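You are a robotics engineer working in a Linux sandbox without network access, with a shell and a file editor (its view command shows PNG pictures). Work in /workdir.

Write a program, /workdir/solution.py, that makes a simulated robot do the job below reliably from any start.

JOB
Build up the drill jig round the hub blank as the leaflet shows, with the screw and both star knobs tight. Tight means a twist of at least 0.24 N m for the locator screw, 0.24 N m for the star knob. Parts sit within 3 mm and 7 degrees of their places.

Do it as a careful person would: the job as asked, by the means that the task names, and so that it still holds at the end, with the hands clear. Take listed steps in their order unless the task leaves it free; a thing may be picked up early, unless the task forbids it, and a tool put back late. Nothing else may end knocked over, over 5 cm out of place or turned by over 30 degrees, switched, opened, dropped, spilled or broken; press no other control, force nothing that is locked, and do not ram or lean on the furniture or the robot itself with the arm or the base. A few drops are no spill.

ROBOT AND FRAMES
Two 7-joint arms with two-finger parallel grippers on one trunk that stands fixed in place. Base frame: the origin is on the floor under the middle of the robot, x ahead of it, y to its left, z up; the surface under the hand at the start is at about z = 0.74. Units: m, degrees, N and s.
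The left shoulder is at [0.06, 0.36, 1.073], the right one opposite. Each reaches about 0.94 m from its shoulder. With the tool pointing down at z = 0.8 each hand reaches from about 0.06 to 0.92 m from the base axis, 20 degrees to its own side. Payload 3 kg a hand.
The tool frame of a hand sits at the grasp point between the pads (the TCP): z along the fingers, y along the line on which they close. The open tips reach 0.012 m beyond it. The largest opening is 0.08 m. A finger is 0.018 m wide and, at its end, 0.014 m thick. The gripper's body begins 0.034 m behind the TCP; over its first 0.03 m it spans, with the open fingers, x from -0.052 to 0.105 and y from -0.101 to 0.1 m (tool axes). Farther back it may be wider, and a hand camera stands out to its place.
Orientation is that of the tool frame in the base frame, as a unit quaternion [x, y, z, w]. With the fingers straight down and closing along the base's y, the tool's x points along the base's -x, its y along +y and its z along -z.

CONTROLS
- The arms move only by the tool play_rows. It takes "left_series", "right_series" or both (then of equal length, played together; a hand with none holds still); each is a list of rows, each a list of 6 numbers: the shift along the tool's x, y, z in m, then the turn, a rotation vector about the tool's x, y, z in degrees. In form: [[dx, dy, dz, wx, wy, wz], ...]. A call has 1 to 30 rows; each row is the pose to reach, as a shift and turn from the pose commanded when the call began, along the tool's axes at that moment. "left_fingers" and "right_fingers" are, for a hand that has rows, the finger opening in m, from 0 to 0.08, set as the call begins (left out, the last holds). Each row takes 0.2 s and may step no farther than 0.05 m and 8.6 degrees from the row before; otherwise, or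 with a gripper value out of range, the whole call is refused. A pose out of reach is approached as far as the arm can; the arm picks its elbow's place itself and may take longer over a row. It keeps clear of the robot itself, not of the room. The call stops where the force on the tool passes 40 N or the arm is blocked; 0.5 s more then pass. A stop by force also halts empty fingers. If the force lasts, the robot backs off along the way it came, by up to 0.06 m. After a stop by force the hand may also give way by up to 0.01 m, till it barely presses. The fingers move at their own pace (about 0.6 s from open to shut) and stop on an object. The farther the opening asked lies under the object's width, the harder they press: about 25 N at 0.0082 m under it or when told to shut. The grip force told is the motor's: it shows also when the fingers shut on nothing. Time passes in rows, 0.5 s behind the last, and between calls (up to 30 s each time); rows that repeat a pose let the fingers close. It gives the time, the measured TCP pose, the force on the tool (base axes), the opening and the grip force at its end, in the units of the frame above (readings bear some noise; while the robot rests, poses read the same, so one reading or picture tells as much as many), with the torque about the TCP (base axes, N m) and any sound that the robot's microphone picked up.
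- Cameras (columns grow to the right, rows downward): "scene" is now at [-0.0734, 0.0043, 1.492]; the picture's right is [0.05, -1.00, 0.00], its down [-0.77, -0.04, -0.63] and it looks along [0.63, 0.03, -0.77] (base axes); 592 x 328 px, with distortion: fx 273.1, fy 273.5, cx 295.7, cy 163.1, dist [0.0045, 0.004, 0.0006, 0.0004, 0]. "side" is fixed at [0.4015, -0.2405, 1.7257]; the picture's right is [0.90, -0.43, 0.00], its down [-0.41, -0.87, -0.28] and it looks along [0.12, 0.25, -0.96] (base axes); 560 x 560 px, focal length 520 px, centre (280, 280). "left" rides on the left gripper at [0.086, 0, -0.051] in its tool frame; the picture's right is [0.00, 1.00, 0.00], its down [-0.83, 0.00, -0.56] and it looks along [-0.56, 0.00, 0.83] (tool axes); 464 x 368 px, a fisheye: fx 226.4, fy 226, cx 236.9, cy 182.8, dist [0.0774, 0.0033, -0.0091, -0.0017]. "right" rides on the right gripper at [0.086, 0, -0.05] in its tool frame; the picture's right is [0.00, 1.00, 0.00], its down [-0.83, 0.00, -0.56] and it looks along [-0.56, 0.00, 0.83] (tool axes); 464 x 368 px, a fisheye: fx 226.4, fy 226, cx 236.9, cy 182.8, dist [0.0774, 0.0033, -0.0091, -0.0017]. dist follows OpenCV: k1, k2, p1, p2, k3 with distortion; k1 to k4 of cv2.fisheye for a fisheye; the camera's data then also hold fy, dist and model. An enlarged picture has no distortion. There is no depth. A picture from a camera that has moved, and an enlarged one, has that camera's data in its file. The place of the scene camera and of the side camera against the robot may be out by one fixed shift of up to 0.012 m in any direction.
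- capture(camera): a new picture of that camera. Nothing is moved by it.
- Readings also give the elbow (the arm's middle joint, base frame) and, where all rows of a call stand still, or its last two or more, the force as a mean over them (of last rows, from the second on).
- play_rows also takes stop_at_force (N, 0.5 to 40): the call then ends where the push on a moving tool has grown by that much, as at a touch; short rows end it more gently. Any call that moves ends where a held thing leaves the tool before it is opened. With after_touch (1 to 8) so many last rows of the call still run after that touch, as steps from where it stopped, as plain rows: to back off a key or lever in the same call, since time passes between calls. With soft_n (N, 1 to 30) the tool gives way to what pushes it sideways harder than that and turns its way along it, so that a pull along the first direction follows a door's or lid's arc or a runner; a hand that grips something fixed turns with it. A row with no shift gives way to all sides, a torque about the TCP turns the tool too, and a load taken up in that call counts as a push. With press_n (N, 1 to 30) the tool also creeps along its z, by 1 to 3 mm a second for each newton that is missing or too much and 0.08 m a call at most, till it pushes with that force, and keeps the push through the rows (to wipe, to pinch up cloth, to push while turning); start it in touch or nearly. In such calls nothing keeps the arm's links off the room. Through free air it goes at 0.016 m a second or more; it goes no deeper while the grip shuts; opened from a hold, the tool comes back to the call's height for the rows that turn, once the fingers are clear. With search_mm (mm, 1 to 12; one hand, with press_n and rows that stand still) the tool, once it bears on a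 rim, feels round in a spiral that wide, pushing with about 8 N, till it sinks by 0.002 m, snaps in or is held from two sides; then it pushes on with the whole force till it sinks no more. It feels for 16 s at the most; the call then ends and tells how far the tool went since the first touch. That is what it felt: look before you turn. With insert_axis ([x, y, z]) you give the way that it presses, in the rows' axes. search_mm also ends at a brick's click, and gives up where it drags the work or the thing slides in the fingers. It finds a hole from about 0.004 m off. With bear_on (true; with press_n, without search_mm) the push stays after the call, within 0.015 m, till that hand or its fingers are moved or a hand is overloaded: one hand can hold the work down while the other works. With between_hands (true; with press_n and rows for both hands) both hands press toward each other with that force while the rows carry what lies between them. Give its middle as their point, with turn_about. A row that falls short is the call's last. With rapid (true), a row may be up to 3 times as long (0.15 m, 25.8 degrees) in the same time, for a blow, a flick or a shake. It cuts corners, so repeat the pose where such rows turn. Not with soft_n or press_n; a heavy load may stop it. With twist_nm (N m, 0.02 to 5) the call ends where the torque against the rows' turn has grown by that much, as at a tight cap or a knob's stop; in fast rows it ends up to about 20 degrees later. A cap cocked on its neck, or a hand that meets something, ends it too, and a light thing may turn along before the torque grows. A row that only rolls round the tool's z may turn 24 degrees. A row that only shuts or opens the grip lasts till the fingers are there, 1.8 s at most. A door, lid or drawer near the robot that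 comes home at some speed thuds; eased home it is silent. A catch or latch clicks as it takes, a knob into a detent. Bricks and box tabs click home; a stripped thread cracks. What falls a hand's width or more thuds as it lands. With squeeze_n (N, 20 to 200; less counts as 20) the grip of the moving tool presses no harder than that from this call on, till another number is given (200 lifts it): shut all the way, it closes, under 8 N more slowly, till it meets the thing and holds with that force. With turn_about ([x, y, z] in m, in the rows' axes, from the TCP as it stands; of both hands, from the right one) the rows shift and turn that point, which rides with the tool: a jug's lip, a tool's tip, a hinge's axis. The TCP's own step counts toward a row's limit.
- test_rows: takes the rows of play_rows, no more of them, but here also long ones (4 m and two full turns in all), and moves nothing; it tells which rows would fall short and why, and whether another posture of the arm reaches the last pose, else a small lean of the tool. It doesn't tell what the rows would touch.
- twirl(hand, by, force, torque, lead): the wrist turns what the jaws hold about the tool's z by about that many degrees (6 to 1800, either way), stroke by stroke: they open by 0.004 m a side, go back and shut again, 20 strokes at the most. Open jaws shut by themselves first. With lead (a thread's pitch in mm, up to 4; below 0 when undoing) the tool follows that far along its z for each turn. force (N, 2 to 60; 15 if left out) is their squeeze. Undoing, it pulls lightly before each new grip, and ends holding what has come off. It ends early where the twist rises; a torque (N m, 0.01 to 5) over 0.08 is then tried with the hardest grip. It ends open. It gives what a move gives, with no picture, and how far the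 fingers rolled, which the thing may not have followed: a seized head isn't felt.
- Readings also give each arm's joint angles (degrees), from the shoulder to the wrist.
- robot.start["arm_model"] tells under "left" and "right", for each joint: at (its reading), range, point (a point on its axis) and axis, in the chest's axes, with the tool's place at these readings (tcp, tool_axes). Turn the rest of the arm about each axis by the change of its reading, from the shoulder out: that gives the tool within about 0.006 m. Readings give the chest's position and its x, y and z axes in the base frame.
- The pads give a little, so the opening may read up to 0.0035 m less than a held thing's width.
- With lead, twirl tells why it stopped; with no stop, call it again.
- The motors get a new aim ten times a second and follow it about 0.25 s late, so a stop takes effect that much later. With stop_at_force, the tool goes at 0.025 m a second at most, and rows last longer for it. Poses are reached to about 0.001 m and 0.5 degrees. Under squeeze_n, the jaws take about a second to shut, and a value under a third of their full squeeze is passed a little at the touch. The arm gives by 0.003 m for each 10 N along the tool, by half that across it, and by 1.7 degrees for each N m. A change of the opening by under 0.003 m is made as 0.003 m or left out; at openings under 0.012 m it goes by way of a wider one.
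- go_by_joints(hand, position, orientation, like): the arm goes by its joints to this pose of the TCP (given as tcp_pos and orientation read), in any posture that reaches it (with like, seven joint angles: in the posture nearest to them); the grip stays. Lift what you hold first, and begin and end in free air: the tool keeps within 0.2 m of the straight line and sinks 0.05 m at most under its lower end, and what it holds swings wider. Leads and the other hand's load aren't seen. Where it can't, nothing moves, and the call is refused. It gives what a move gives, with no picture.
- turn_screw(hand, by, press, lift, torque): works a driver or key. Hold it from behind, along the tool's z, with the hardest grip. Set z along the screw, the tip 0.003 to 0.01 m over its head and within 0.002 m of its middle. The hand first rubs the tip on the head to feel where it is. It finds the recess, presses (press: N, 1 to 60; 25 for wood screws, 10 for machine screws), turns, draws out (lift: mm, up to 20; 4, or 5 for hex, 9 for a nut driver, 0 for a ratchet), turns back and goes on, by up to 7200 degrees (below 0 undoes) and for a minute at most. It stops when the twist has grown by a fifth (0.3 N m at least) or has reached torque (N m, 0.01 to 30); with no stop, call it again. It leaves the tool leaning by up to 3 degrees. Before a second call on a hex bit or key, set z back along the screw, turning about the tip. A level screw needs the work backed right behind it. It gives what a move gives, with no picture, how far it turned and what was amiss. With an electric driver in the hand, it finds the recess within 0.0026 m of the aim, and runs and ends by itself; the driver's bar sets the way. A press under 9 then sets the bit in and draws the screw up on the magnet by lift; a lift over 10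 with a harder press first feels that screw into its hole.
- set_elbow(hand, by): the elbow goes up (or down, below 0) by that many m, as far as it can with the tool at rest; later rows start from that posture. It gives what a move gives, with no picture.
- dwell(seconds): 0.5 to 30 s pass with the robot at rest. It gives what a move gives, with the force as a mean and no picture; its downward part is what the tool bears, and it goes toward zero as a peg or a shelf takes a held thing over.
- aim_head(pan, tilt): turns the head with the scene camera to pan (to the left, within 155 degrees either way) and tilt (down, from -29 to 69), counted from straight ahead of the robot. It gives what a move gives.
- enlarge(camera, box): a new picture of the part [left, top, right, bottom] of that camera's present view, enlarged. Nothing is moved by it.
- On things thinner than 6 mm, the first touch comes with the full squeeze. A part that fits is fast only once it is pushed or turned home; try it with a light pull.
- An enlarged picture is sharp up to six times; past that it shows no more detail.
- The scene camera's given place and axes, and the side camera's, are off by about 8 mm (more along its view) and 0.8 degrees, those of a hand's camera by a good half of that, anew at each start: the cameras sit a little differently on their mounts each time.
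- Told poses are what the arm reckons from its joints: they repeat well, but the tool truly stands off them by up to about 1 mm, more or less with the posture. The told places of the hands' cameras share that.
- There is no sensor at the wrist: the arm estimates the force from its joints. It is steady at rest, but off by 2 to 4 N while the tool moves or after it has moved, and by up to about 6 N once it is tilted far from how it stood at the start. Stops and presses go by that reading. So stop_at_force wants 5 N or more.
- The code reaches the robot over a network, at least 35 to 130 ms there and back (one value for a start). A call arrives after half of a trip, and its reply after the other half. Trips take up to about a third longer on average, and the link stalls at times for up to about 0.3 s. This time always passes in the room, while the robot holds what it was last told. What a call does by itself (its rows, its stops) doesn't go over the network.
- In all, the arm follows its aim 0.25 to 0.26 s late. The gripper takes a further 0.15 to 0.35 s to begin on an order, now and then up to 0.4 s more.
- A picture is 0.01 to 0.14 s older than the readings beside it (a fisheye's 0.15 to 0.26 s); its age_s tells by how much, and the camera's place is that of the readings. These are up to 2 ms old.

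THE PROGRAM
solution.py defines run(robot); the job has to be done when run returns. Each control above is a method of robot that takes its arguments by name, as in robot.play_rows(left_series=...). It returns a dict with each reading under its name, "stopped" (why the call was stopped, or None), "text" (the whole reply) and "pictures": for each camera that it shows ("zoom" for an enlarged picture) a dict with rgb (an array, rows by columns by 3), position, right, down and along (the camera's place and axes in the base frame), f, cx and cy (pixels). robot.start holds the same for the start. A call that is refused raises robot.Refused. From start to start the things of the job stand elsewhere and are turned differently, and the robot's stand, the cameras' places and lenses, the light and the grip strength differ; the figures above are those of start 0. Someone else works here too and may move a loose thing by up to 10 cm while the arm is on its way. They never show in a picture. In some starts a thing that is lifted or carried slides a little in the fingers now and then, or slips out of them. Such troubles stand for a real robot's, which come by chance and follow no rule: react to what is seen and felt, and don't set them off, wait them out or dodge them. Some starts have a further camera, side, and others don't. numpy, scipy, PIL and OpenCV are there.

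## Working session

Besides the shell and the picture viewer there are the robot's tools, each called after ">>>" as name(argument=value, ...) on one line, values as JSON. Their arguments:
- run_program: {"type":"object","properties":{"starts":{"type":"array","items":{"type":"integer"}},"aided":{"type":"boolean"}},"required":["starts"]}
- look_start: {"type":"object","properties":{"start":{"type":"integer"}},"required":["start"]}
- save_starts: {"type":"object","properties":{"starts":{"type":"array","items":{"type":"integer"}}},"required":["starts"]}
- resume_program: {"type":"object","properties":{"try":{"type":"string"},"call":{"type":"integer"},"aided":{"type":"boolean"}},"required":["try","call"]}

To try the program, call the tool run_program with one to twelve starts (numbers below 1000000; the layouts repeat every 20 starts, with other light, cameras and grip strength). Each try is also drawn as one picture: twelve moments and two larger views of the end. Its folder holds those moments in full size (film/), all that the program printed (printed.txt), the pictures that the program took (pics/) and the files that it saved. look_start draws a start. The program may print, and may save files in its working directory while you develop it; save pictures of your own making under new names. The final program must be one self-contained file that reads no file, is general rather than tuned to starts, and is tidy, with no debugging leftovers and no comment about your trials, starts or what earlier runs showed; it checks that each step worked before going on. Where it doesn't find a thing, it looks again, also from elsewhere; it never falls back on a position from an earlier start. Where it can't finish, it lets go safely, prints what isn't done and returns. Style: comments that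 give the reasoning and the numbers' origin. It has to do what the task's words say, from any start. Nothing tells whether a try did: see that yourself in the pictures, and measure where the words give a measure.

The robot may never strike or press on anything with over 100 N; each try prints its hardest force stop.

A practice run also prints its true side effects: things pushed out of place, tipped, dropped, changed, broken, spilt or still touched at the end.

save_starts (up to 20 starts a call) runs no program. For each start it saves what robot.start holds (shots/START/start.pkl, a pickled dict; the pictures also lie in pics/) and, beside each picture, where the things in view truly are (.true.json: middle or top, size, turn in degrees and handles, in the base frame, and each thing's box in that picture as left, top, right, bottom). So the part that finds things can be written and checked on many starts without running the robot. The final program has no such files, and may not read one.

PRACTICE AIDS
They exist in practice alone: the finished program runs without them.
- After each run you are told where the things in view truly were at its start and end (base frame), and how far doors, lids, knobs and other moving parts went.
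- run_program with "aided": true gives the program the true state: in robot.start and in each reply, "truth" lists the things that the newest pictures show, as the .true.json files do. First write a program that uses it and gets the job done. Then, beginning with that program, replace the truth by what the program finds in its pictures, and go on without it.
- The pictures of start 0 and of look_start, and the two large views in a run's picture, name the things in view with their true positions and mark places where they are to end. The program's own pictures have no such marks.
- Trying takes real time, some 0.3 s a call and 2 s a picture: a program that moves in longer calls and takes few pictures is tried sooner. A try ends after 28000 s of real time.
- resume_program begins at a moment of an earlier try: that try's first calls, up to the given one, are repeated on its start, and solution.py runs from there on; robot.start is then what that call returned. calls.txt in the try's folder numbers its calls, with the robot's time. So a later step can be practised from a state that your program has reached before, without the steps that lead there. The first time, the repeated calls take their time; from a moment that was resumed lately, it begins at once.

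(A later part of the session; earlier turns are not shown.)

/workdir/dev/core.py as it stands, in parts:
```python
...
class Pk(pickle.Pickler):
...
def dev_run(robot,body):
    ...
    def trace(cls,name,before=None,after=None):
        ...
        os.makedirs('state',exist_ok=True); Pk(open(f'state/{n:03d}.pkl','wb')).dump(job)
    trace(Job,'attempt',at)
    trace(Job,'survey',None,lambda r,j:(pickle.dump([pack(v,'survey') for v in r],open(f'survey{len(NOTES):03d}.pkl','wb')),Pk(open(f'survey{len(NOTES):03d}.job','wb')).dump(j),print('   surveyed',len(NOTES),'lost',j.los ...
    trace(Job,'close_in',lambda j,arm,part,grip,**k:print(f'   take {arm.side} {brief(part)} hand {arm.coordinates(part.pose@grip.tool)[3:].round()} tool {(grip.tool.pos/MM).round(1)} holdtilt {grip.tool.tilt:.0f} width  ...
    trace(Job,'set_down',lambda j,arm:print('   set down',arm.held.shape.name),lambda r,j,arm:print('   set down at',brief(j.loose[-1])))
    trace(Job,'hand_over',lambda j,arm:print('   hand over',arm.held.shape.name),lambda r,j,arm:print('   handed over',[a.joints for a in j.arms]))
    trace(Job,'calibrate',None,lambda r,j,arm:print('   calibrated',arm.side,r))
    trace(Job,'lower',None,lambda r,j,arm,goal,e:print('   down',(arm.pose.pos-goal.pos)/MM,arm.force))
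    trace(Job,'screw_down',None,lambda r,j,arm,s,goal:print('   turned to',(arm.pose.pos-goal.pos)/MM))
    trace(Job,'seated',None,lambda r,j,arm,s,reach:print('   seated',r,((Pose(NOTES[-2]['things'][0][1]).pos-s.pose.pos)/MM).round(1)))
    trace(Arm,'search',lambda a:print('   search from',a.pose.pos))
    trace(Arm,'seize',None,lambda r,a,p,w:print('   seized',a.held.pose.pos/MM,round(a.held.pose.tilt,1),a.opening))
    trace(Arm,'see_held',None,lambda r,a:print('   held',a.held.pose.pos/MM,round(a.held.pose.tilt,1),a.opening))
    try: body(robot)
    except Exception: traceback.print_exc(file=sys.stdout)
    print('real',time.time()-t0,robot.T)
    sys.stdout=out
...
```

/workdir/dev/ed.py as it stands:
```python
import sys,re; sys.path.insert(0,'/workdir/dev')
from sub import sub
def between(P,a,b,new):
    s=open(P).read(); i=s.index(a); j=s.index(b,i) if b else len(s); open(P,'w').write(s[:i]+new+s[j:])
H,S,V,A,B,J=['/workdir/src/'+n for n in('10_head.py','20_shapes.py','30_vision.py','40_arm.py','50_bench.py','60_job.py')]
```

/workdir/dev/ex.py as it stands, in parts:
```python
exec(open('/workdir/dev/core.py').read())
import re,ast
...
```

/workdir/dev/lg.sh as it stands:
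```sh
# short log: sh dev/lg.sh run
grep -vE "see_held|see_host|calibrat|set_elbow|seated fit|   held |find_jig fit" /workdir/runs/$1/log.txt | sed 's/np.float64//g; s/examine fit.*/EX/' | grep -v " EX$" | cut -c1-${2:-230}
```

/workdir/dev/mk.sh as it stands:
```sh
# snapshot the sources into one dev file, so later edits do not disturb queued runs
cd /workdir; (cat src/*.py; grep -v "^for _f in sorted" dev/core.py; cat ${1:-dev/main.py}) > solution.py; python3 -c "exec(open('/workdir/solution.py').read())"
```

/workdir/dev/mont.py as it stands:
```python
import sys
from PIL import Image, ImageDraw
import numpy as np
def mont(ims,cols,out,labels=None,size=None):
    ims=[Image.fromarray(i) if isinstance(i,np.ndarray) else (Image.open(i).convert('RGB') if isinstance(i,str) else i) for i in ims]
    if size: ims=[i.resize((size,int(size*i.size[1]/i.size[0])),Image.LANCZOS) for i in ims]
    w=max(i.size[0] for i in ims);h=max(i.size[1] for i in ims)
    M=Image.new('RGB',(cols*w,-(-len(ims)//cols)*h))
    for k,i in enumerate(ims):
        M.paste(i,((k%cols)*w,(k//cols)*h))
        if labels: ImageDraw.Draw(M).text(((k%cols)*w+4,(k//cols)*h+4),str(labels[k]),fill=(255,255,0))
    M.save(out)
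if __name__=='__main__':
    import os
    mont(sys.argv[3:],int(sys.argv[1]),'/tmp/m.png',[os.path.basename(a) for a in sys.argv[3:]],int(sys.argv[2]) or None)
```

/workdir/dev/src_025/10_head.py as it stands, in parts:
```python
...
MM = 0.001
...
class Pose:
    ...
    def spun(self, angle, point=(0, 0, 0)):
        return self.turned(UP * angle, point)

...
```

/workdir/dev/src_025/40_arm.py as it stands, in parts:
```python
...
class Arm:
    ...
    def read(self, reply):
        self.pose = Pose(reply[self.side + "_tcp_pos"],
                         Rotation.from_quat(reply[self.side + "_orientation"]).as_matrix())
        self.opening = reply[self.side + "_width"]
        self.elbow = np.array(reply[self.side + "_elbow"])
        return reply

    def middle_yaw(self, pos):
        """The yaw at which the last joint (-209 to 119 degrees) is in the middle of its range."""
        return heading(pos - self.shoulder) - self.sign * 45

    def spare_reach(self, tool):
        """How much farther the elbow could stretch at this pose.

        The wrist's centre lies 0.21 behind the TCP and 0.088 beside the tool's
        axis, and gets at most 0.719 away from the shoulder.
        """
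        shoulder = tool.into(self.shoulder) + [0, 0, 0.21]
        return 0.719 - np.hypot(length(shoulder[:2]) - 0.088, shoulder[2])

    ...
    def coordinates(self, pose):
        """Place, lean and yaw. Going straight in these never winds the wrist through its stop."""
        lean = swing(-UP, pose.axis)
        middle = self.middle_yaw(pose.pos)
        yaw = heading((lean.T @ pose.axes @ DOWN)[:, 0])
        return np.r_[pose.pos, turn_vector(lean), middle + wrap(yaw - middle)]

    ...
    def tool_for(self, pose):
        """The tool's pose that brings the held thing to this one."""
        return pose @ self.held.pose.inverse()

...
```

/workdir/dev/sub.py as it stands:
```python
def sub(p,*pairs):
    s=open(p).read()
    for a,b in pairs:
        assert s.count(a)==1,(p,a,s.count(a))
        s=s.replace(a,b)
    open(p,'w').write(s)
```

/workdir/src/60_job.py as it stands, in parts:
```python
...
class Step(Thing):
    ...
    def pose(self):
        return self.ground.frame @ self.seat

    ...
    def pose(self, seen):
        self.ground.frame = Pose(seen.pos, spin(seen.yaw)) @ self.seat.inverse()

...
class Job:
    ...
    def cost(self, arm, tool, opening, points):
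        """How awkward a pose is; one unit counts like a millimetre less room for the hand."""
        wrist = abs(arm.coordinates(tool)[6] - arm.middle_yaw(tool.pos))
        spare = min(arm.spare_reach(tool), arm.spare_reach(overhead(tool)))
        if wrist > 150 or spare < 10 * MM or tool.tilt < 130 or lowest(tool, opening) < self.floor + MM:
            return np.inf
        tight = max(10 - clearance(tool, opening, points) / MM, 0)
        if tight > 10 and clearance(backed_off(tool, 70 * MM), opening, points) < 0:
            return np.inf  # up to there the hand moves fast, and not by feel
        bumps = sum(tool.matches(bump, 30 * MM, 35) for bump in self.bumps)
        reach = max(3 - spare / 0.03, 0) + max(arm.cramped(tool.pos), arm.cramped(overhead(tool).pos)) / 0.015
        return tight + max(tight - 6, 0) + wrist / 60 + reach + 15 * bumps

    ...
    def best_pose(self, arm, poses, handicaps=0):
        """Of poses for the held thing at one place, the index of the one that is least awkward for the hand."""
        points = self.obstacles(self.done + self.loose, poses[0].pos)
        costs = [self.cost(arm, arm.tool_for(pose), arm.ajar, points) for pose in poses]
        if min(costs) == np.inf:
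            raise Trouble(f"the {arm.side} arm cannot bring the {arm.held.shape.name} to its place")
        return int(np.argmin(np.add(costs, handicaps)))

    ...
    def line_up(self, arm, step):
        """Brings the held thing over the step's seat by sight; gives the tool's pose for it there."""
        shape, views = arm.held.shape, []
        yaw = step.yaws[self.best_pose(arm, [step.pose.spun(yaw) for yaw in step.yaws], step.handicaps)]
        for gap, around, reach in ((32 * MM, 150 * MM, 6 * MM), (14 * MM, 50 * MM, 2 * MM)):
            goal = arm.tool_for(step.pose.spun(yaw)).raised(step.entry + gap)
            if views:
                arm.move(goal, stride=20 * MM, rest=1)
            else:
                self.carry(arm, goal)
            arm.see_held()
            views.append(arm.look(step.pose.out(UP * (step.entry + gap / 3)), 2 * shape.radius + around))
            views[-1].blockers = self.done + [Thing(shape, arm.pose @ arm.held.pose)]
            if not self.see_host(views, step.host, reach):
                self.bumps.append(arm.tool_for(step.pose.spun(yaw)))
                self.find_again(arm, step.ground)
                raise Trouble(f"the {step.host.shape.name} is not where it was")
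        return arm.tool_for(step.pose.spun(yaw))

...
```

View /tmp/m.png

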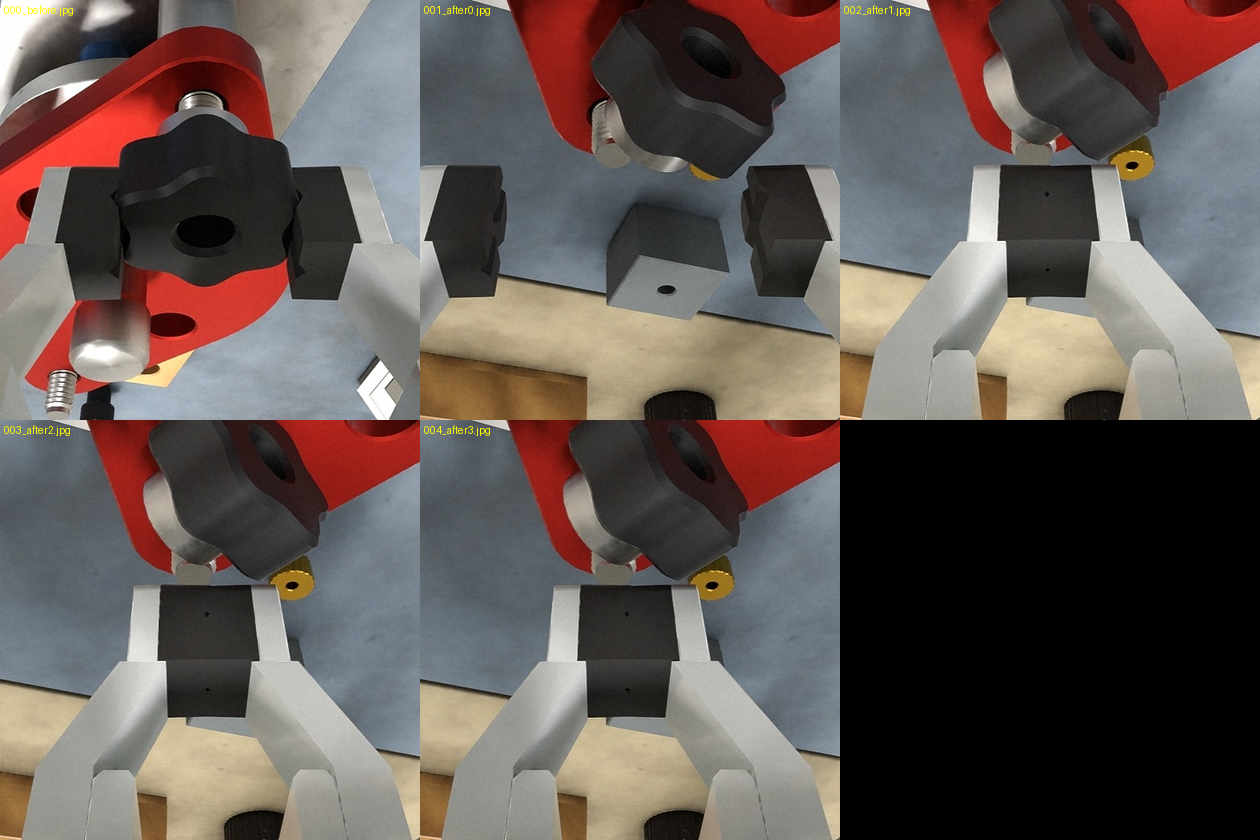

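```bash
cd /workdir; cat > /tmp/e.py <<'E'
exec(open('/workdir/dev/ed.py').read())
sub(A,("""    def spare_reach(self, tool):
""","""    def wrist(self, tool):
        \"\"\"How far the hand is turned anticlockwise from there at this pose.\"\"\"
        return self.coordinates(tool)[6] - self.middle_yaw(tool.pos)

    def spare_reach(self, tool):
"""))
sub(J,("abs(arm.coordinates(tool)[6] - arm.middle_yaw(tool.pos))","abs(arm.wrist(tool))"),
("""        yaw = step.yaws[self.best_pose(arm, [step.pose.spun(yaw) for yaw in step.yaws], step.handicaps)]
""","""        poses = [step.pose.spun(yaw) for yaw in step.yaws]
        # Near the wrist's stop the hand strays by up to 5 mm, which would pull a part off its thread.
        # So the twirl's strokes of half a turn are centred in the wrist's range.
        winding = np.array([abs(arm.wrist(arm.tool_for(pose)) - 90) / 15 for pose in poses]) * (step.lead > 0)
        yaw = step.yaws[self.best_pose(arm, poses, winding + step.handicaps)]
"""))
E
python3 /tmp/e.py; python3 dev/lint.py | tail -3
python3 - <<'E'
import re
s=open('/workdir/dev/core.py').read()
s=s.replace("""    trace(Job,'screw_down',None,lambda r,j,arm,s,goal:print('   turned to',(arm.pose.pos-goal.pos)/MM))""","""    trace(Job,'screw_down',lambda j,arm,s,goal:print('   twirl from',arm.side,arm.joints,round(arm.wrist(arm.pose))),lambda r,j,arm,s,goal:print('   turned to',(arm.pose.pos-goal.pos)/MM,arm.joints))
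    trace(Arm,'work',None,lambda r,a,c,**k:print('      now at',a.pose.pos,a.joints))""")
open('/workdir/dev/core.py','w').write(s)
E
sh dev/mk.sh; rm -rf dev/src_028; cp -r src dev/src_028
```

```text
unknown attrs ['Refused', '_replace', 'play_rows', 'set_elbow', 'setter', 'start', 'turn_screw', 'twirl', 'x']
never used []
long lines [] lines 1939
```

>>> run_program(starts=[908,910,911,912])

```text
start 908: the program ran to its end; ended at 517 s after 197 calls; force stops 1, the hardest at 40 N; side effects: none; picture: runs/028_start908/film.png
truly, at the start (base frame, m): jig base middle [0.535, -0.04, 0.783], turned -90.0 degrees; centre locator middle [0.638, -0.05, 0.753], turned -9.0 degrees; rest button middle [0.646, -0.101, 0.749], turned 172.0 degrees; rest button middle [0.43, -0.319, 0.749], turned -87.0 degrees; rest button middle [0.385, -0.108, 0.749], turned 95.0 degrees; hub blank middle [0.556, 0.134, 0.754], turned -100.0 degrees; bush plate middle [0.335, 0.11, 0.759], turned -84.0 degrees; spacer sleeve middle [0.277, -0.093, 0.761], turned -113.0 degrees; spacer sleeve middle [0.308, -0.019, 0.761], turned 109.0 degrees; large drill bush middle [0.577, -0.312, 0.751], turned -141.0 degrees; large drill bush middle [0.628, 0.024, 0.751], turned -81.0 degrees; small drill bush middle [0.475, 0.098, 0.751], turned -124.0 degrees; small drill bush middle [0.455, -0.354, 0.751], turned -173.0 degrees; locator screw middle [0.66, 0.069, 0.761], turned -179.0 degrees; star knob middle [0.407, -0.025, 0.751], turned 163.0 degrees; star knob middle [0.335, -0.148, 0.751], turned -51.0 degrees
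truly, at the end (base frame, m): jig base middle [0.535, -0.039, 0.783], turned -90.0 degrees; centre locator middle [0.535, -0.04, 0.77], turned 42.0 degrees; rest button middle [0.646, -0.101, 0.749], turned 172.0 degrees; rest button middle [0.43, -0.319, 0.749], turned -87.0 degrees; rest button middle [0.385, -0.108, 0.749], turned 95.0 degrees; hub blank middle [0.556, 0.134, 0.754], turned -100.0 degrees; bush plate middle [0.335, 0.11, 0.759], turned -84.0 degrees; spacer sleeve middle [0.277, -0.093, 0.761], turned -113.0 degrees; spacer sleeve middle [0.308, -0.019, 0.761], turned 109.0 degrees; large drill bush middle [0.577, -0.312, 0.751], turned -141.0 degrees; large drill bush middle [0.366, -0.33, 0.751], turned -50.0 degrees; small drill bush middle [0.475, 0.098, 0.751], turned -124.0 degrees; small drill bush middle [0.455, -0.354, 0.751], turned -173.0 degrees; locator screw middle [0.535, -0.039, 0.77], turned 161.0 degrees; star knob middle [0.407, -0.025, 0.751], turned 163.0 degrees; star knob middle [0.335, -0.148, 0.751], turned -51.0 degrees
Setback: the locator screw does not get tight.
Setback: the left arm was stopped: the pose is out of reach.
Setback: the left arm was stopped: the pose is out of reach.
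Setback: the left arm was stopped: the pose is out of reach.
Setback: the left arm was stopped: the pose is out of reach.
Setback: the left arm was stopped: the pose is out of reach.
Setback: the left arm was stopped: the pose is out of reach.
Setback: the left arm was stopped: the pose is out of reach.
Setback: the left arm was stopped: the pose is out of reach.
Setback: the left arm was stopped: the pose is out of reach.
Setback: the left arm was stopped: the pose is out of reach.
Setback: the left arm was stopped: the pose is out of reach.
Setback: the left arm was stopped: the pose is out of reach.
Setback: the left arm was stopped: the pose is out of reach.
Setback: the left arm was stopped: the pose is out of reach.
Setback: the left arm was stopped: the pose is out of reach.
Setback: the left arm was stopped: the pose is out of reach.
Setback: the left arm was stopped: the pose is out of reach.
Setback: the left arm was stopped: the pose is out of reach.
Setback: the left arm was stopped: the pose is out of r

start 910: the program ran to its end; ended at 1511 s after 631 calls; force stops 0; side effects: none; picture: runs/028_start910/film.png
truly, at the start (base frame, m): jig base middle [0.535, 0.11, 0.783], turned -90.0 degrees; centre locator middle [0.295, 0.18, 0.753], turned -25.0 degrees; rest button middle [0.45, 0.256, 0.749], turned -109.0 degrees; rest button middle [0.445, 0.052, 0.749], turned -167.0 degrees; rest button middle [0.401, 0.164, 0.749], turned -89.0 degrees; hub blank middle [0.553, 0.307, 0.754], turned 98.0 degrees; bush plate middle [0.342, 0.346, 0.759], turned 79.0 degrees; spacer sleeve middle [0.383, 0.061, 0.761], turned -122.0 degrees; spacer sleeve middle [0.34, 0.177, 0.761], turned -100.0 degrees; large drill bush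 middle [0.448, -0.187, 0.751], turned -16.0 degrees; large drill bush middle [0.449, -0.142, 0.751], turned 23.0 degrees; small drill bush middle [0.644, -0.018, 0.751], turned -161.0 degrees; small drill bush middle [0.503, -0.15, 0.751], turned 85.0 degrees; locator screw middle [0.659, 0.052, 0.761], turned 3.0 degrees; star knob middle [0.397, 0.11, 0.751], turned 171.0 degrees; star knob middle [0.561, -0.197, 0.751], turned -150.0 degrees
truly, at the end (base frame, m): jig base middle [0.534, 0.111, 0.783], turned -90.0 degrees; centre locator middle [0.534, 0.111, 0.77], turned -95.0 degrees; rest button middle [0.569, 0.111, 0.76], turned -48.0 degrees; rest button middle [0.516, 0.079, 0.76], turned -76.0 degrees; rest button middle [0.515, 0.142, 0.76], turned -99.0 degrees; hub blank middle [0.534, 0.111, 0.784], turned 79.0 degrees; bush plate middle [0.533, 0.111, 0.82], turned 91.0 degrees; spacer sleeve middle [0.534, 0.039, 0.781], turned -111.0 degrees; spacer sleeve middle [0.533, 0.183, 0.781], turned -85.0 degrees; large drill bush middle [0.508, 0.136, 0.814], turned 14.0 degrees; large drill bush middle [0.559, 0.087, 0.814], turned 24.0 degrees; small drill bush middle [0.509, 0.086, 0.814], turned -111.0 degrees; small drill bush middle [0.558, 0.137, 0.814], turned 94.0 degrees; locator screw middle [0.534, 0.111, 0.77], turned 49.0 degrees; star knob middle [0.534, 0.039, 0.825], turned 154.0 degrees; star knob middle [0.533, 0.183, 0.825], turned -93.0 degrees
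Setback: the locator screw is not seen in its seat.
Setback: the key has not tightened the screw: the bit has found no recess.
Setback: the hand met something on its way to the bush plate.
Setback: the right arm was stopped: the pose is out of reach.
Setback: the large drill bush does not go into its place.
The jig is built.

start 911: the program ran to its end; ended at 1525 s after 673 calls; force stops 0; side effects: none; picture: runs/028_start911/film.png
truly, at the start (base frame, m): jig base middle [0.635, 0.01, 0.783], turned -90.0 degrees; centre locator middle [0.486, 0.013, 0.753], turned -9.0 degrees; rest button middle [0.424, -0.121, 0.749], turned 113.0 degrees; rest button middle [0.729, 0.074, 0.749], turned 175.0 degrees; rest button middle [0.411, 0.022, 0.749], turned 90.0 degrees; hub blank middle [0.664, 0.195, 0.754], turned -177.0 degrees; bush plate middle [0.412, 0.16, 0.759], turned -76.0 degrees; spacer sleeve middle [0.614, -0.28, 0.761], turned -27.0 degrees; spacer sleeve middle [0.74, -0.045, 0.761], turned 99.0 degrees; large drill bush middle [0.725, -0.24, 0.751], turned -70.0 degrees; large drill bush middle [0.457, -0.195, 0.751], turned 96.0 degrees; small drill bush middle [0.566, 0.16, 0.751], turned 109.0 degrees; small drill bush middle [0.462, -0.065, 0.751], turned 48.0 degrees; locator screw middle [0.528, 0.044, 0.761], turned 64.0 degrees; star knob middle [0.538, -0.082, 0.751], turned -162.0 degrees; star knob middle [0.413, -0.037, 0.751], turned -4.0 degrees
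truly, at the end (base frame, m): jig base middle [0.634, 0.01, 0.783], turned -90.0 degrees; centre locator middle [0.634, 0.01, 0.77], turned -40.0 degrees; rest button middle [0.616, -0.021, 0.76], turned 136.0 degrees; rest button middle [0.616, 0.041, 0.76], turned 136.0 degrees; rest button middle [0.67, 0.01, 0.76], turned -179.0 degrees; hub blank middle [0.635, 0.01, 0.784], turned 164.0 degrees; bush plate middle [0.634, 0.01, 0.82], turned -90.0 degrees; spacer sleeve middle [0.634, 0.082, 0.781], turned 3.0 degrees; spacer sleeve middle [0.634, -0.062, 0.781], turned 177.0 degrees; large drill bush middle [0.609, 0.034, 0.814], turned -51.0 degrees; large drill bush middle [0.659, -0.015, 0.814], turned -162.0 degrees; small drill bush middle [0.61, -0.015, 0.814], turned 79.0 degrees; small drill bush middle [0.659, 0.035, 0.814], turned 47.0 degrees; locator screw middle [0.634, 0.01, 0.77], turned 75.0 degrees; star knob middle [0.635, -0.062, 0.825], turned 160.0 degrees; star knob middle [0.634, 0.082, 0.825], turned 18.0 degrees
Setback: the rest button is not where it was.
Setback: the right arm was stopped: stopped in row 21 (right hand): the held thing left the tool; the commanded pose is now the measured one.
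Setback: the right arm was stopped: the pose is out of reach.
The jig is built.

start 912: the program ran to its end; ended at 2290 s after 977 calls; force stops 0; side effects: none; picture: runs/028_start912/film.png
truly, at the start (base frame, m): jig base middle [0.685, -0.04, 0.783], turned -90.0 degrees; centre locator middle [0.615, 0.094, 0.753], turned -1.0 degrees; rest button middle [0.724, -0.245, 0.755], turned -141.0 degrees; rest button middle [0.776, -0.191, 0.749], turned -78.0 degrees; rest button middle [0.761, -0.37, 0.749], turned 115.0 degrees; hub blank middle [0.725, 0.157, 0.754], turned 35.0 degrees; bush plate middle [0.505, 0.137, 0.759], turned -85.0 degrees; spacer sleeve middle [0.569, -0.139, 0.761], turned 26.0 degrees; spacer sleeve middle [0.711, -0.363, 0.761], turned -135.0 degrees; large drill bush middle [0.778, -0.323, 0.751], turned -129.0 degrees; large drill bush middle [0.514, -0.333, 0.751], turned -130.0 degrees; small drill bush middle [0.787, -0.06, 0.751], turned -127.0 degrees; small drill bush middle [0.514, -0.134, 0.751], turned 27.0 degrees; locator screw middle [0.453, -0.08, 0.761], turned 50.0 degrees; star knob middle [0.573, -0.018, 0.751], turned -118.0 degrees; star knob middle [0.459, 0.009, 0.751], turned -105.0 degrees
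truly, at the end (base frame, m): jig base middle [0.684, -0.04, 0.783], turned -90.0 degrees; centre locator middle [0.684, -0.04, 0.77], turned 9.0 degrees; rest button middle [0.666, -0.009, 0.76], turned 128.0 degrees; rest button middle [0.666, -0.071, 0.76], turned -57.0 degrees; rest button middle [0.72, -0.04, 0.76], turned 75.0 degrees; hub blank middle [0.684, -0.04, 0.784], turned 6.0 degrees; bush plate middle [0.684, -0.04, 0.82], turned -90.0 degrees; spacer sleeve middle [0.685, 0.032, 0.781], turned 36.0 degrees; spacer sleeve middle [0.684, -0.112, 0.781], turned -105.0 degrees; large drill bush middle [0.708, -0.065, 0.814], turned -69.0 degrees; large drill bush middle [0.66, -0.015, 0.814], turned -70.0 degrees; small drill bush middle [0.708, -0.015, 0.814], turned -55.0 degrees; small drill bush middle [0.659, -0.064, 0.814], turned 26.0 degrees; locator screw middle [0.684, -0.04, 0.77], turned 169.0 degrees; star knob middle [0.683, -0.112, 0.825], turned 5.0 degrees; star knob middle [0.685, 0.032, 0.825], turned -44.0 degrees
Setback: the rest button is not seen in its seat.
Setback: the rest button is not found.
Setback: the rest button is not where it was.
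Setback: the rest button is not found.
Setback: the rest button is not where it was.
Setback: the hub blank is not where it was.
The jig is built.
```

```bash
cd /workdir; sh dev/lg.sh 028_start908 400 | sed -n '/== fit locator screw/,$p' | head -70; sed -n '95,150p' runs/028_start908/calls.txt | tr '\n' ';'
```

```text
== fit locator screw call 94 t 166.0 [ -7. -42. -18. 158. -13.  63. -15.] [ 10.  29.  23. 122. -20.  32. -13.]
   take left ('locator s', 0.661, 0.069, 0.759, 0) hand [  0.  -0.   0. -10.] tool [ 0.   0.  49.5] holdtilt 180 width 13.0 handicap 0.0
   [34] close_in fit 0.71 [([0.6616, 0.0684, 0.7377], (-0.0))]
   [35] close_in fit 0.69 [([0.6622, 0.0686, 0.7377], (0.0))]
   [36] close_in fit 0.68 [([0.6611, 0.0686, 0.7392], (0.0))]
   seized [ 0.1282  0.     49.4309] 179.8 0.0119
   down [-0.1794  0.1695  0.4509] [ 0.1 -0.2  1.7]
   twirl from left [ 28.  36.  13. 110. -13.  35.   9.] 45
   >> twirl 260.4 None | fingers rolled: 1120.0 / strokes: 7
      now at [ 0.5351 -0.0407  0.8018] [  -4.   50.   48.  107.  -50.   47. -190.]
   >> twirl 323.3 None | fingers rolled: 720.0 / strokes: 5
      now at [ 0.535  -0.0404  0.7987] [  -4.   50.   47.  107.  -51.   47. -190.]
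   >> twirl 377.7 the force on the tool passed its limit at 40 N (the readings are from after the stop); the commanded pose is now the measured one | stops so far: 1, the hardest at 40 N / stopped: the force on the tool passed its limit at 40 N (the readings are from after the stop); the commanded pose is now the measured one / fingers rolled: 420.0 / strokes: 5
      now at [ 0.5313 -0.0414  0.7963] [ -20.   76.   72.  105.  -81.   70. -210.]
   >> twirl 404.9 the arm has no room for the strokes | stops so far: 1, the hardest at 40 N / fingers rolled: 2.0 / strokes: 5 / stopped: the arm has no room for the strokes
      now at [ 0.5336 -0.0422  0.797 ] [ -21.   79.   74.  104.  -83.   72. -210.]
   >> twirl 434.4 the arm has no room for the strokes | stops so far: 1, the hardest at 40 N / fingers rolled: 2.0 / strokes: 5 / stopped: the arm has no room for the strokes
      now at [ 0.5336 -0.0422  0.7968] [ -21.   79.   74.  104.  -83.   72. -210.]
   >> twirl 462.0 the arm has no room for the strokes | stops so far: 1, the hardest at 40 N / fingers rolled: 2.0 / strokes: 5 / stopped: the arm has no room for the strokes
      now at [ 0.5337 -0.0422  0.7968] [ -21.   79.   74.  104.  -83.   72. -210.]
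Setback: the locator screw does not get tight.
   >> play_rows 463.9 None | left hand out of reach, approached as far as the arm can: row 1 (row 1: joint 7 at its end (1 is at the shoulder); short by 0.004 m and 0.0 degrees) / left joints allow a turn about the tool's z of: [0.0, -360.0] / stops so far: 1, the hardest at 40 N
   >> play_rows 464.7 None | left hand out of reach, approached as far as the arm can: row 1 (row 1: joint 7 at its end (1 is at the shoulder); short by 0.019 m and 0.0 degrees) / left joints allow a turn about the tool's z of: [0.0, -360.0] / stops so far: 1, the hardest at 40 N
   >> play_rows 466.1 None | left hand out of reach, approached as far as the arm can: row 1 (row 1: joint 7 at its end (1 is at the shoulder); short by 0.019 m and 0.0 degrees) / left joints allow a turn about the tool's z of: [0.0, -360.0] / stops so far: 1, the hardest at 40 N
Setback: the left arm was stopped: the pose is out of reach.
   >> play_rows 466.9 None | left hand out of reach, approached as far as the arm can: row 1 (row 1: joint 7 at its end (1 is at the shoulder); short by 0.004 m and 0.0 degrees) / left joints allow a turn about the tool's z of: [0.0, -360.0] / stops so far: 1, the hardest at 40 N
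   >> play_rows 467.6 None | left hand out of reach, approached as far as the arm can: row 1 (row 1: joint 7 at its end (1 is at the shoulder); short by 0.019 m and 0.0 degrees) / left joints allow a turn about the tool's z of: [0.0, -360.0] / stops so far: 1, the hardest at 40 N
   >> play_rows 468.5 None | left hand out of reach, approached as far as the arm can: row 1 (row 1: joint 7 at its end (1 is at the shoulder); short by 0.019 m and 0.0 degrees) / left joints allow a turn about the tool's z of: [0.0, -360.0] / stops so far: 1, the hardest at 40 N
Setback: the left arm was stopped: the pose is out of reach.
   >> play_rows 469.2 None | left hand out of reach, approached as far as the arm can: row 1 (row 1: joint 7 at its end (1 is at the shoulder); short by 0.004 m and 0.0 degrees) / left joints allow a turn about the tool's z of: [0.0, -360.0] / stops so far: 1, the hardest at 40 N
   >> play_rows 470.0 None | left hand out of reach, approached as far as the arm can: row 1 (row 1: joint 7 at its end (1 is at the shoulder); short by 0.019 m and 0.0 degrees) / left joints allow a turn about the tool's z of: [0.0, -360.0] / stops so far: 1, the hardest at 40 N
   >> play_rows 470.7 None | left hand out of reach, approached as far as the arm can: row 1 (row 1: joint 7 at its end (1 is at the shoulder); short by 0.019 m and 0.0 degrees) / left joints allow a turn about the tool's z of: [0.0, -360.0] / stops so far: 1, the hardest at 40 N
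Setback: the left arm was stopped: the pose is out of reach.
   >> play_rows 471.5 None | left hand out of reach, approached as far as the arm can: row 1 (row 1: joint 7 at its end (1 is at the shoulder); short by 0.004 m and 0.0 degrees) / left joints allow a turn about the tool's z of: [0.0, -360.0] / stops so far: 1, the hardest at 40 N
   >> play_rows 472.2 None | left hand out of reach, approached as far as the arm can: row 1 (row 1: joint 7 at its end (1 is at the shoulder); short by 0.019 m and 0.0 degrees) / left joints allow a turn about the tool's z of: [0.0, -360.0] / stops so far: 1, the hardest at 40 N
   >> play_rows 472.9 None | left hand out of reach, approached as far as the arm can: row 1 (row 1: joint 7 at its end (1 is at the shoulder); short by 0.019 m and 0.0 degrees) / left joints allow a turn about the tool's z of: [0.0, -360.0] / stops so far: 1, the hardest at 40 N
Setback: the left arm was stopped: the pose is out of reach.
   >> play_rows 473.7 None | left hand out of reach, approached as far as the arm can: row 1 (row 1: joint 7 at its end (1 is at the shoulder); short by 0.004 m and 0.0 degrees) / left joints allow a turn about the tool's z of: [0.0, -360.0] / stops so far: 1, the hardest at 40 N
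   >> play_rows 474.4 None | left hand out of reach, approached as far as the arm can: row 1 (row 1: joint 7 at its end (1 is at the shoulder); short by 0.019 m and 0.0 degrees) / left joints allow a turn about the tool's z of: [0.0, -360.0] / stops so far: 1, the hardest at 40 N
   >> play_rows 475.2 None | left hand out of reach, approached as far as the arm can: row 1 (row 1: joint 7 at its end (1 is at the shoulder); short by 0.019 m and 0.0 degrees) / left joints allow a turn about the tool's z of: [0.0, -360.0] / stops so far: 1, the hardest at 40 N
Setback: the left arm was stopped: the pose is out of reach.
   >> play_rows 475.9 None | left hand out of reach, approached as far as the arm can: row 1 (row 1: joint 7 at its end (1 is at the shoulder); short by 0.004 m and 0.0 degrees) / left joints allow a turn about the tool's z of: [0.0, -360.0] / stops so far: 1, the hardest at 40 N
   >> play_rows 476.7 None | left hand out of reach, approached as far as the arm can: row 1 (row 1: joint 7 at its end (1 is at the shoulder); short by 0.019 m and 0.0 degrees) / left joints allow a turn about the tool's z of: [0.0, -360.0] / stops so far: 1, the hardest at 40 N
   >> play_rows 477.4 None | left hand out of reach, approached as far as the arm can: row 1 (row 1: joint 7 at its end (1 is at the shoulder); short by 0.019 m and 0.0 degrees) / left joints allow a turn about the tool's z of: [0.0, -360.0] / stops so far: 1, the hardest at 40 N
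Setback: the left arm was stopped: the pose is out of reach.
   >> play_rows 478.2 None | left hand out of reach, approached as far as the arm can: row 1 (row 1: joint 7 at its end (1 is at the shoulder); short by 0.004 m and 0.0 degrees) / left joints allow a turn about the tool's z of: [0.0, -360.0] / stops so far: 1, the hardest at 40 N
   >> play_rows 478.9 None | left hand out of reach, approached as far as the arm can: row 1 (row 1: joint 7 at its end (1 is at the shoulder); short by 0.019 m and 0.0 degrees) / left joints allow a turn about the tool's z of: [0.0, -360.0] / stops so far: 1, the hardest at 40 N
   >> play_rows 479.7 None | left hand out of reach, approached as far as the arm can: row 1 (row 1: joint 7 at its end (1 is at the shoulder); short by 0.019 m and 0.0 degrees) / left joints allow a turn about the tool's z of: [0.0, -360.0] / stops so far: 1, the hardest at 40 N
Setback: the left arm was stopped: the pose is out of reach.
   >> play_rows 480.4 None | left hand out of reach, approached as far as the arm can: row 1 (row 1: joint 7 at its end (1 is at the shoulder); short by 0.004 m and 0.0 degrees) / left joints allow a turn about the tool's z of: [0.0, -360.0] / stops so far: 1, the hardest at 40 N
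   >> play_rows 481.2 None | left hand out of reach, approached as far as the arm can: row 1 (row 1: joint 7 at its end (1 is at the shoulder); short by 0.019 m and 0.0 degrees) / left joints allow a turn about the tool's z of: [0.0, -360.0] / stops so far: 1, the hardest at 40 N
== leave call 149 t 481.2 [ -21.   80.   75.  104.  -84.   73. -210.] [-26. -41.  -0. 159.   0.  61. -26.]
   >> play_rows 481.9 None | left hand out of reach, approached as far as the arm can: row 1 (row 1: joint 7 at its end (1 is at the shoulder); short by 0.019 m and 0.0 degrees) / left joints allow a turn about the tool's z of: [0.0, -360.0] / stops so far: 1, the hardest at 40 N
Setback: the left arm was stopped: the pose is out of reach.
   >> play_rows 482.7 None | left hand out of reach, approached as far as the arm can: row 1 (row 1: joint 7 at its end (1 is at the shoulder); short by 0.004 m and 0.0 degrees) / left joints allow a turn about the tool's z of: [0.0, -360.0] / stops so far: 1, the hardest at 40 N
   >> play_rows 483.4 None | left hand out of reach, approached as far as the arm can: row 1 (row 1: joint 7 at its end (1 is at the shoulder); short by 0.019 m and 0.0 degrees) / left joints allow a turn about the tool's z of: [0.0, -360.0] / stops so far: 1, the hardest at 40 N
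   >> play_rows 484.2 None | left hand out of reach, approached as far as the arm can: row 1 (row 1: joint 7 at its end (1 is at the shoulder); short by 0.019 m and 0.0 degrees) / left joints allow a turn about the tool's z of: [0.0, -360.0] / stops so far: 1, the hardest at 40 N
Setback: the left arm was stopped: the pose is out of reach.
   >> play_rows 484.9 None | left hand out of reach, approached as far as the arm can: row 1 (row 1: joint 7 at its end (1 is at the shoulder); short by 0.004 m and 0.0 degrees) / left joints allow a turn about the tool's z of: [0.0, -360.0] / stops so far: 1, the hardest at 40 N
   >> play_rows 485.7 None | left hand out of reach, approached as far as the arm can: row 1 (row 1: joint 7 at its end (1 is at the shoulder); short by 0.019 m and 0.0 degrees) / left joints allow a turn about the tool's z of: [0.0, -360.0] / stops so far: 1, the hardest at 40 N
   >> play_rows 486.4 None | left hand out of reach, approached as far as the arm can: row 1 (row 1: joint 7 at its end (1 is at the shoulder); short by 0.019 m and 0.0 degrees) / left joints allow a turn about the tool's z of: [0.0, -360.0] / stops so far: 1, the hardest at 40 N
Setback: the left arm was stopped: the pose is out of reach.
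   >> play_rows 487.1 None | left hand out of reach, approached as far as the arm can: row 1 (row 1: joint 7 at its end (1 is at the shoulder); short by 0.004 m and 0.0 degrees) / left joints allow a turn about the tool's z of: [0.0, -360.0] / stops so far: 1, the hardest at 40 N
   >> play_rows 487.9 None | left hand out of reach, approached as far as the arm can: row 1 (row 1: joint 7 at its end (1 is at the shoulder); short by 0.019 m and 0.0 degrees) / left joints allow a turn about the tool's z of: [0.0, -360.0] / stops so far: 1, the hardest at 40 N
   >> play_rows 488.6 None | left hand out of reach, approached as far as the arm can: row 1 (row 1: joint 7 at its end (1 is at the shoulder); short by 0.019 m and 0.0 degrees) / left joints allow a turn about the tool's z of: [0.0, -360.0] / stops so far: 1, the hardest at 40 N
Setback: the left arm was stopped: the pose is out of reach.
   >> play_rows 489.4 None | left hand out of reach, approached as far as the arm can: row 1 (row 1: joint 7 at its end (1 is at the shoulder); short by 0.004 m and 0.0 degrees) / left joints allow a turn about the tool's z of: [0.0, -360.0] / stops so far: 1, the hardest at 40 N
   >> play_rows 490.1 None | left hand out of reach, approached as far as the arm can: row 1 (row 1: joint 7 at its end (1 is at the shoulder); short by 0.019 m and 0.0 degrees) / left joints allow a turn about the tool's z of: [0.0, -360.0] / stops so far: 1, the hardest at 40 N
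   >> play_rows 490.9 None | left hand out of reach, approached as far as the arm can: row 1 (row 1: joint 7 at its end (1 is at the shoulder); short by 0.019 m and 0.0 degrees) / left joints allow a turn about the tool's z of: [0.0, -360.0] / stops so far: 1, the hardest at 40 N
Setback: the left arm was stopped: the pose is out of reach.
95 170.9 s play_rows;96 175.4 s play_rows;97 175.4 s enlarge;98 178.1 s play_rows;99 178.1 s enlarge;100 179.9 s play_rows;101 180.0 s enlarge;102 181.2 s play_rows;103 182.3 s play_rows;104 186.1 s play_rows;105 186.2 s enlarge;106 186.3 s enlarge;107 187.9 s play_rows;108 187.9 s enlarge;109 188.1 s enlarge;110 190.1 s play_rows;111 191.1 s play_rows;112 192.0 s play_rows;113 192.9 s play_rows;114 198.1 s play_rows;115 260.4 s twirl;116 261.6 s play_rows;117 323.3 s twirl;118 324.2 s play_rows;119 377.7 s twirl;120 378.5 s play_rows;121 404.9 s twirl;122 406.1 s play_rows;123 434.4 s twirl;124 435.7 s play_rows;125 462.0 s twirl;126 463.2 s play_rows;127 463.9 s play_rows;128 464.7 s play_rows;129 466.1 s play_rows;130 466.9 s play_rows;131 467.6 s play_rows;132 468.5 s play_rows;133 469.2 s play_rows;134 470.0 s play_rows;135 470.7 s play_rows;136 471.5 s play_rows;137 472.2 s play_rows;138 472.9 s play_rows;139 473.7 s play_rows;140 474.4 s play_rows;141 475.2 s play_rows;142 475.9 s play_rows;143 476.7 s play_rows;144 477.4 s play_rows;145 478.2 s play_rows;146 478.9 s play_rows;147 479.7 s play_rows;148 480.4 s play_rows;149 481.2 s play_rows;150 481.9 s play_rows;
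```

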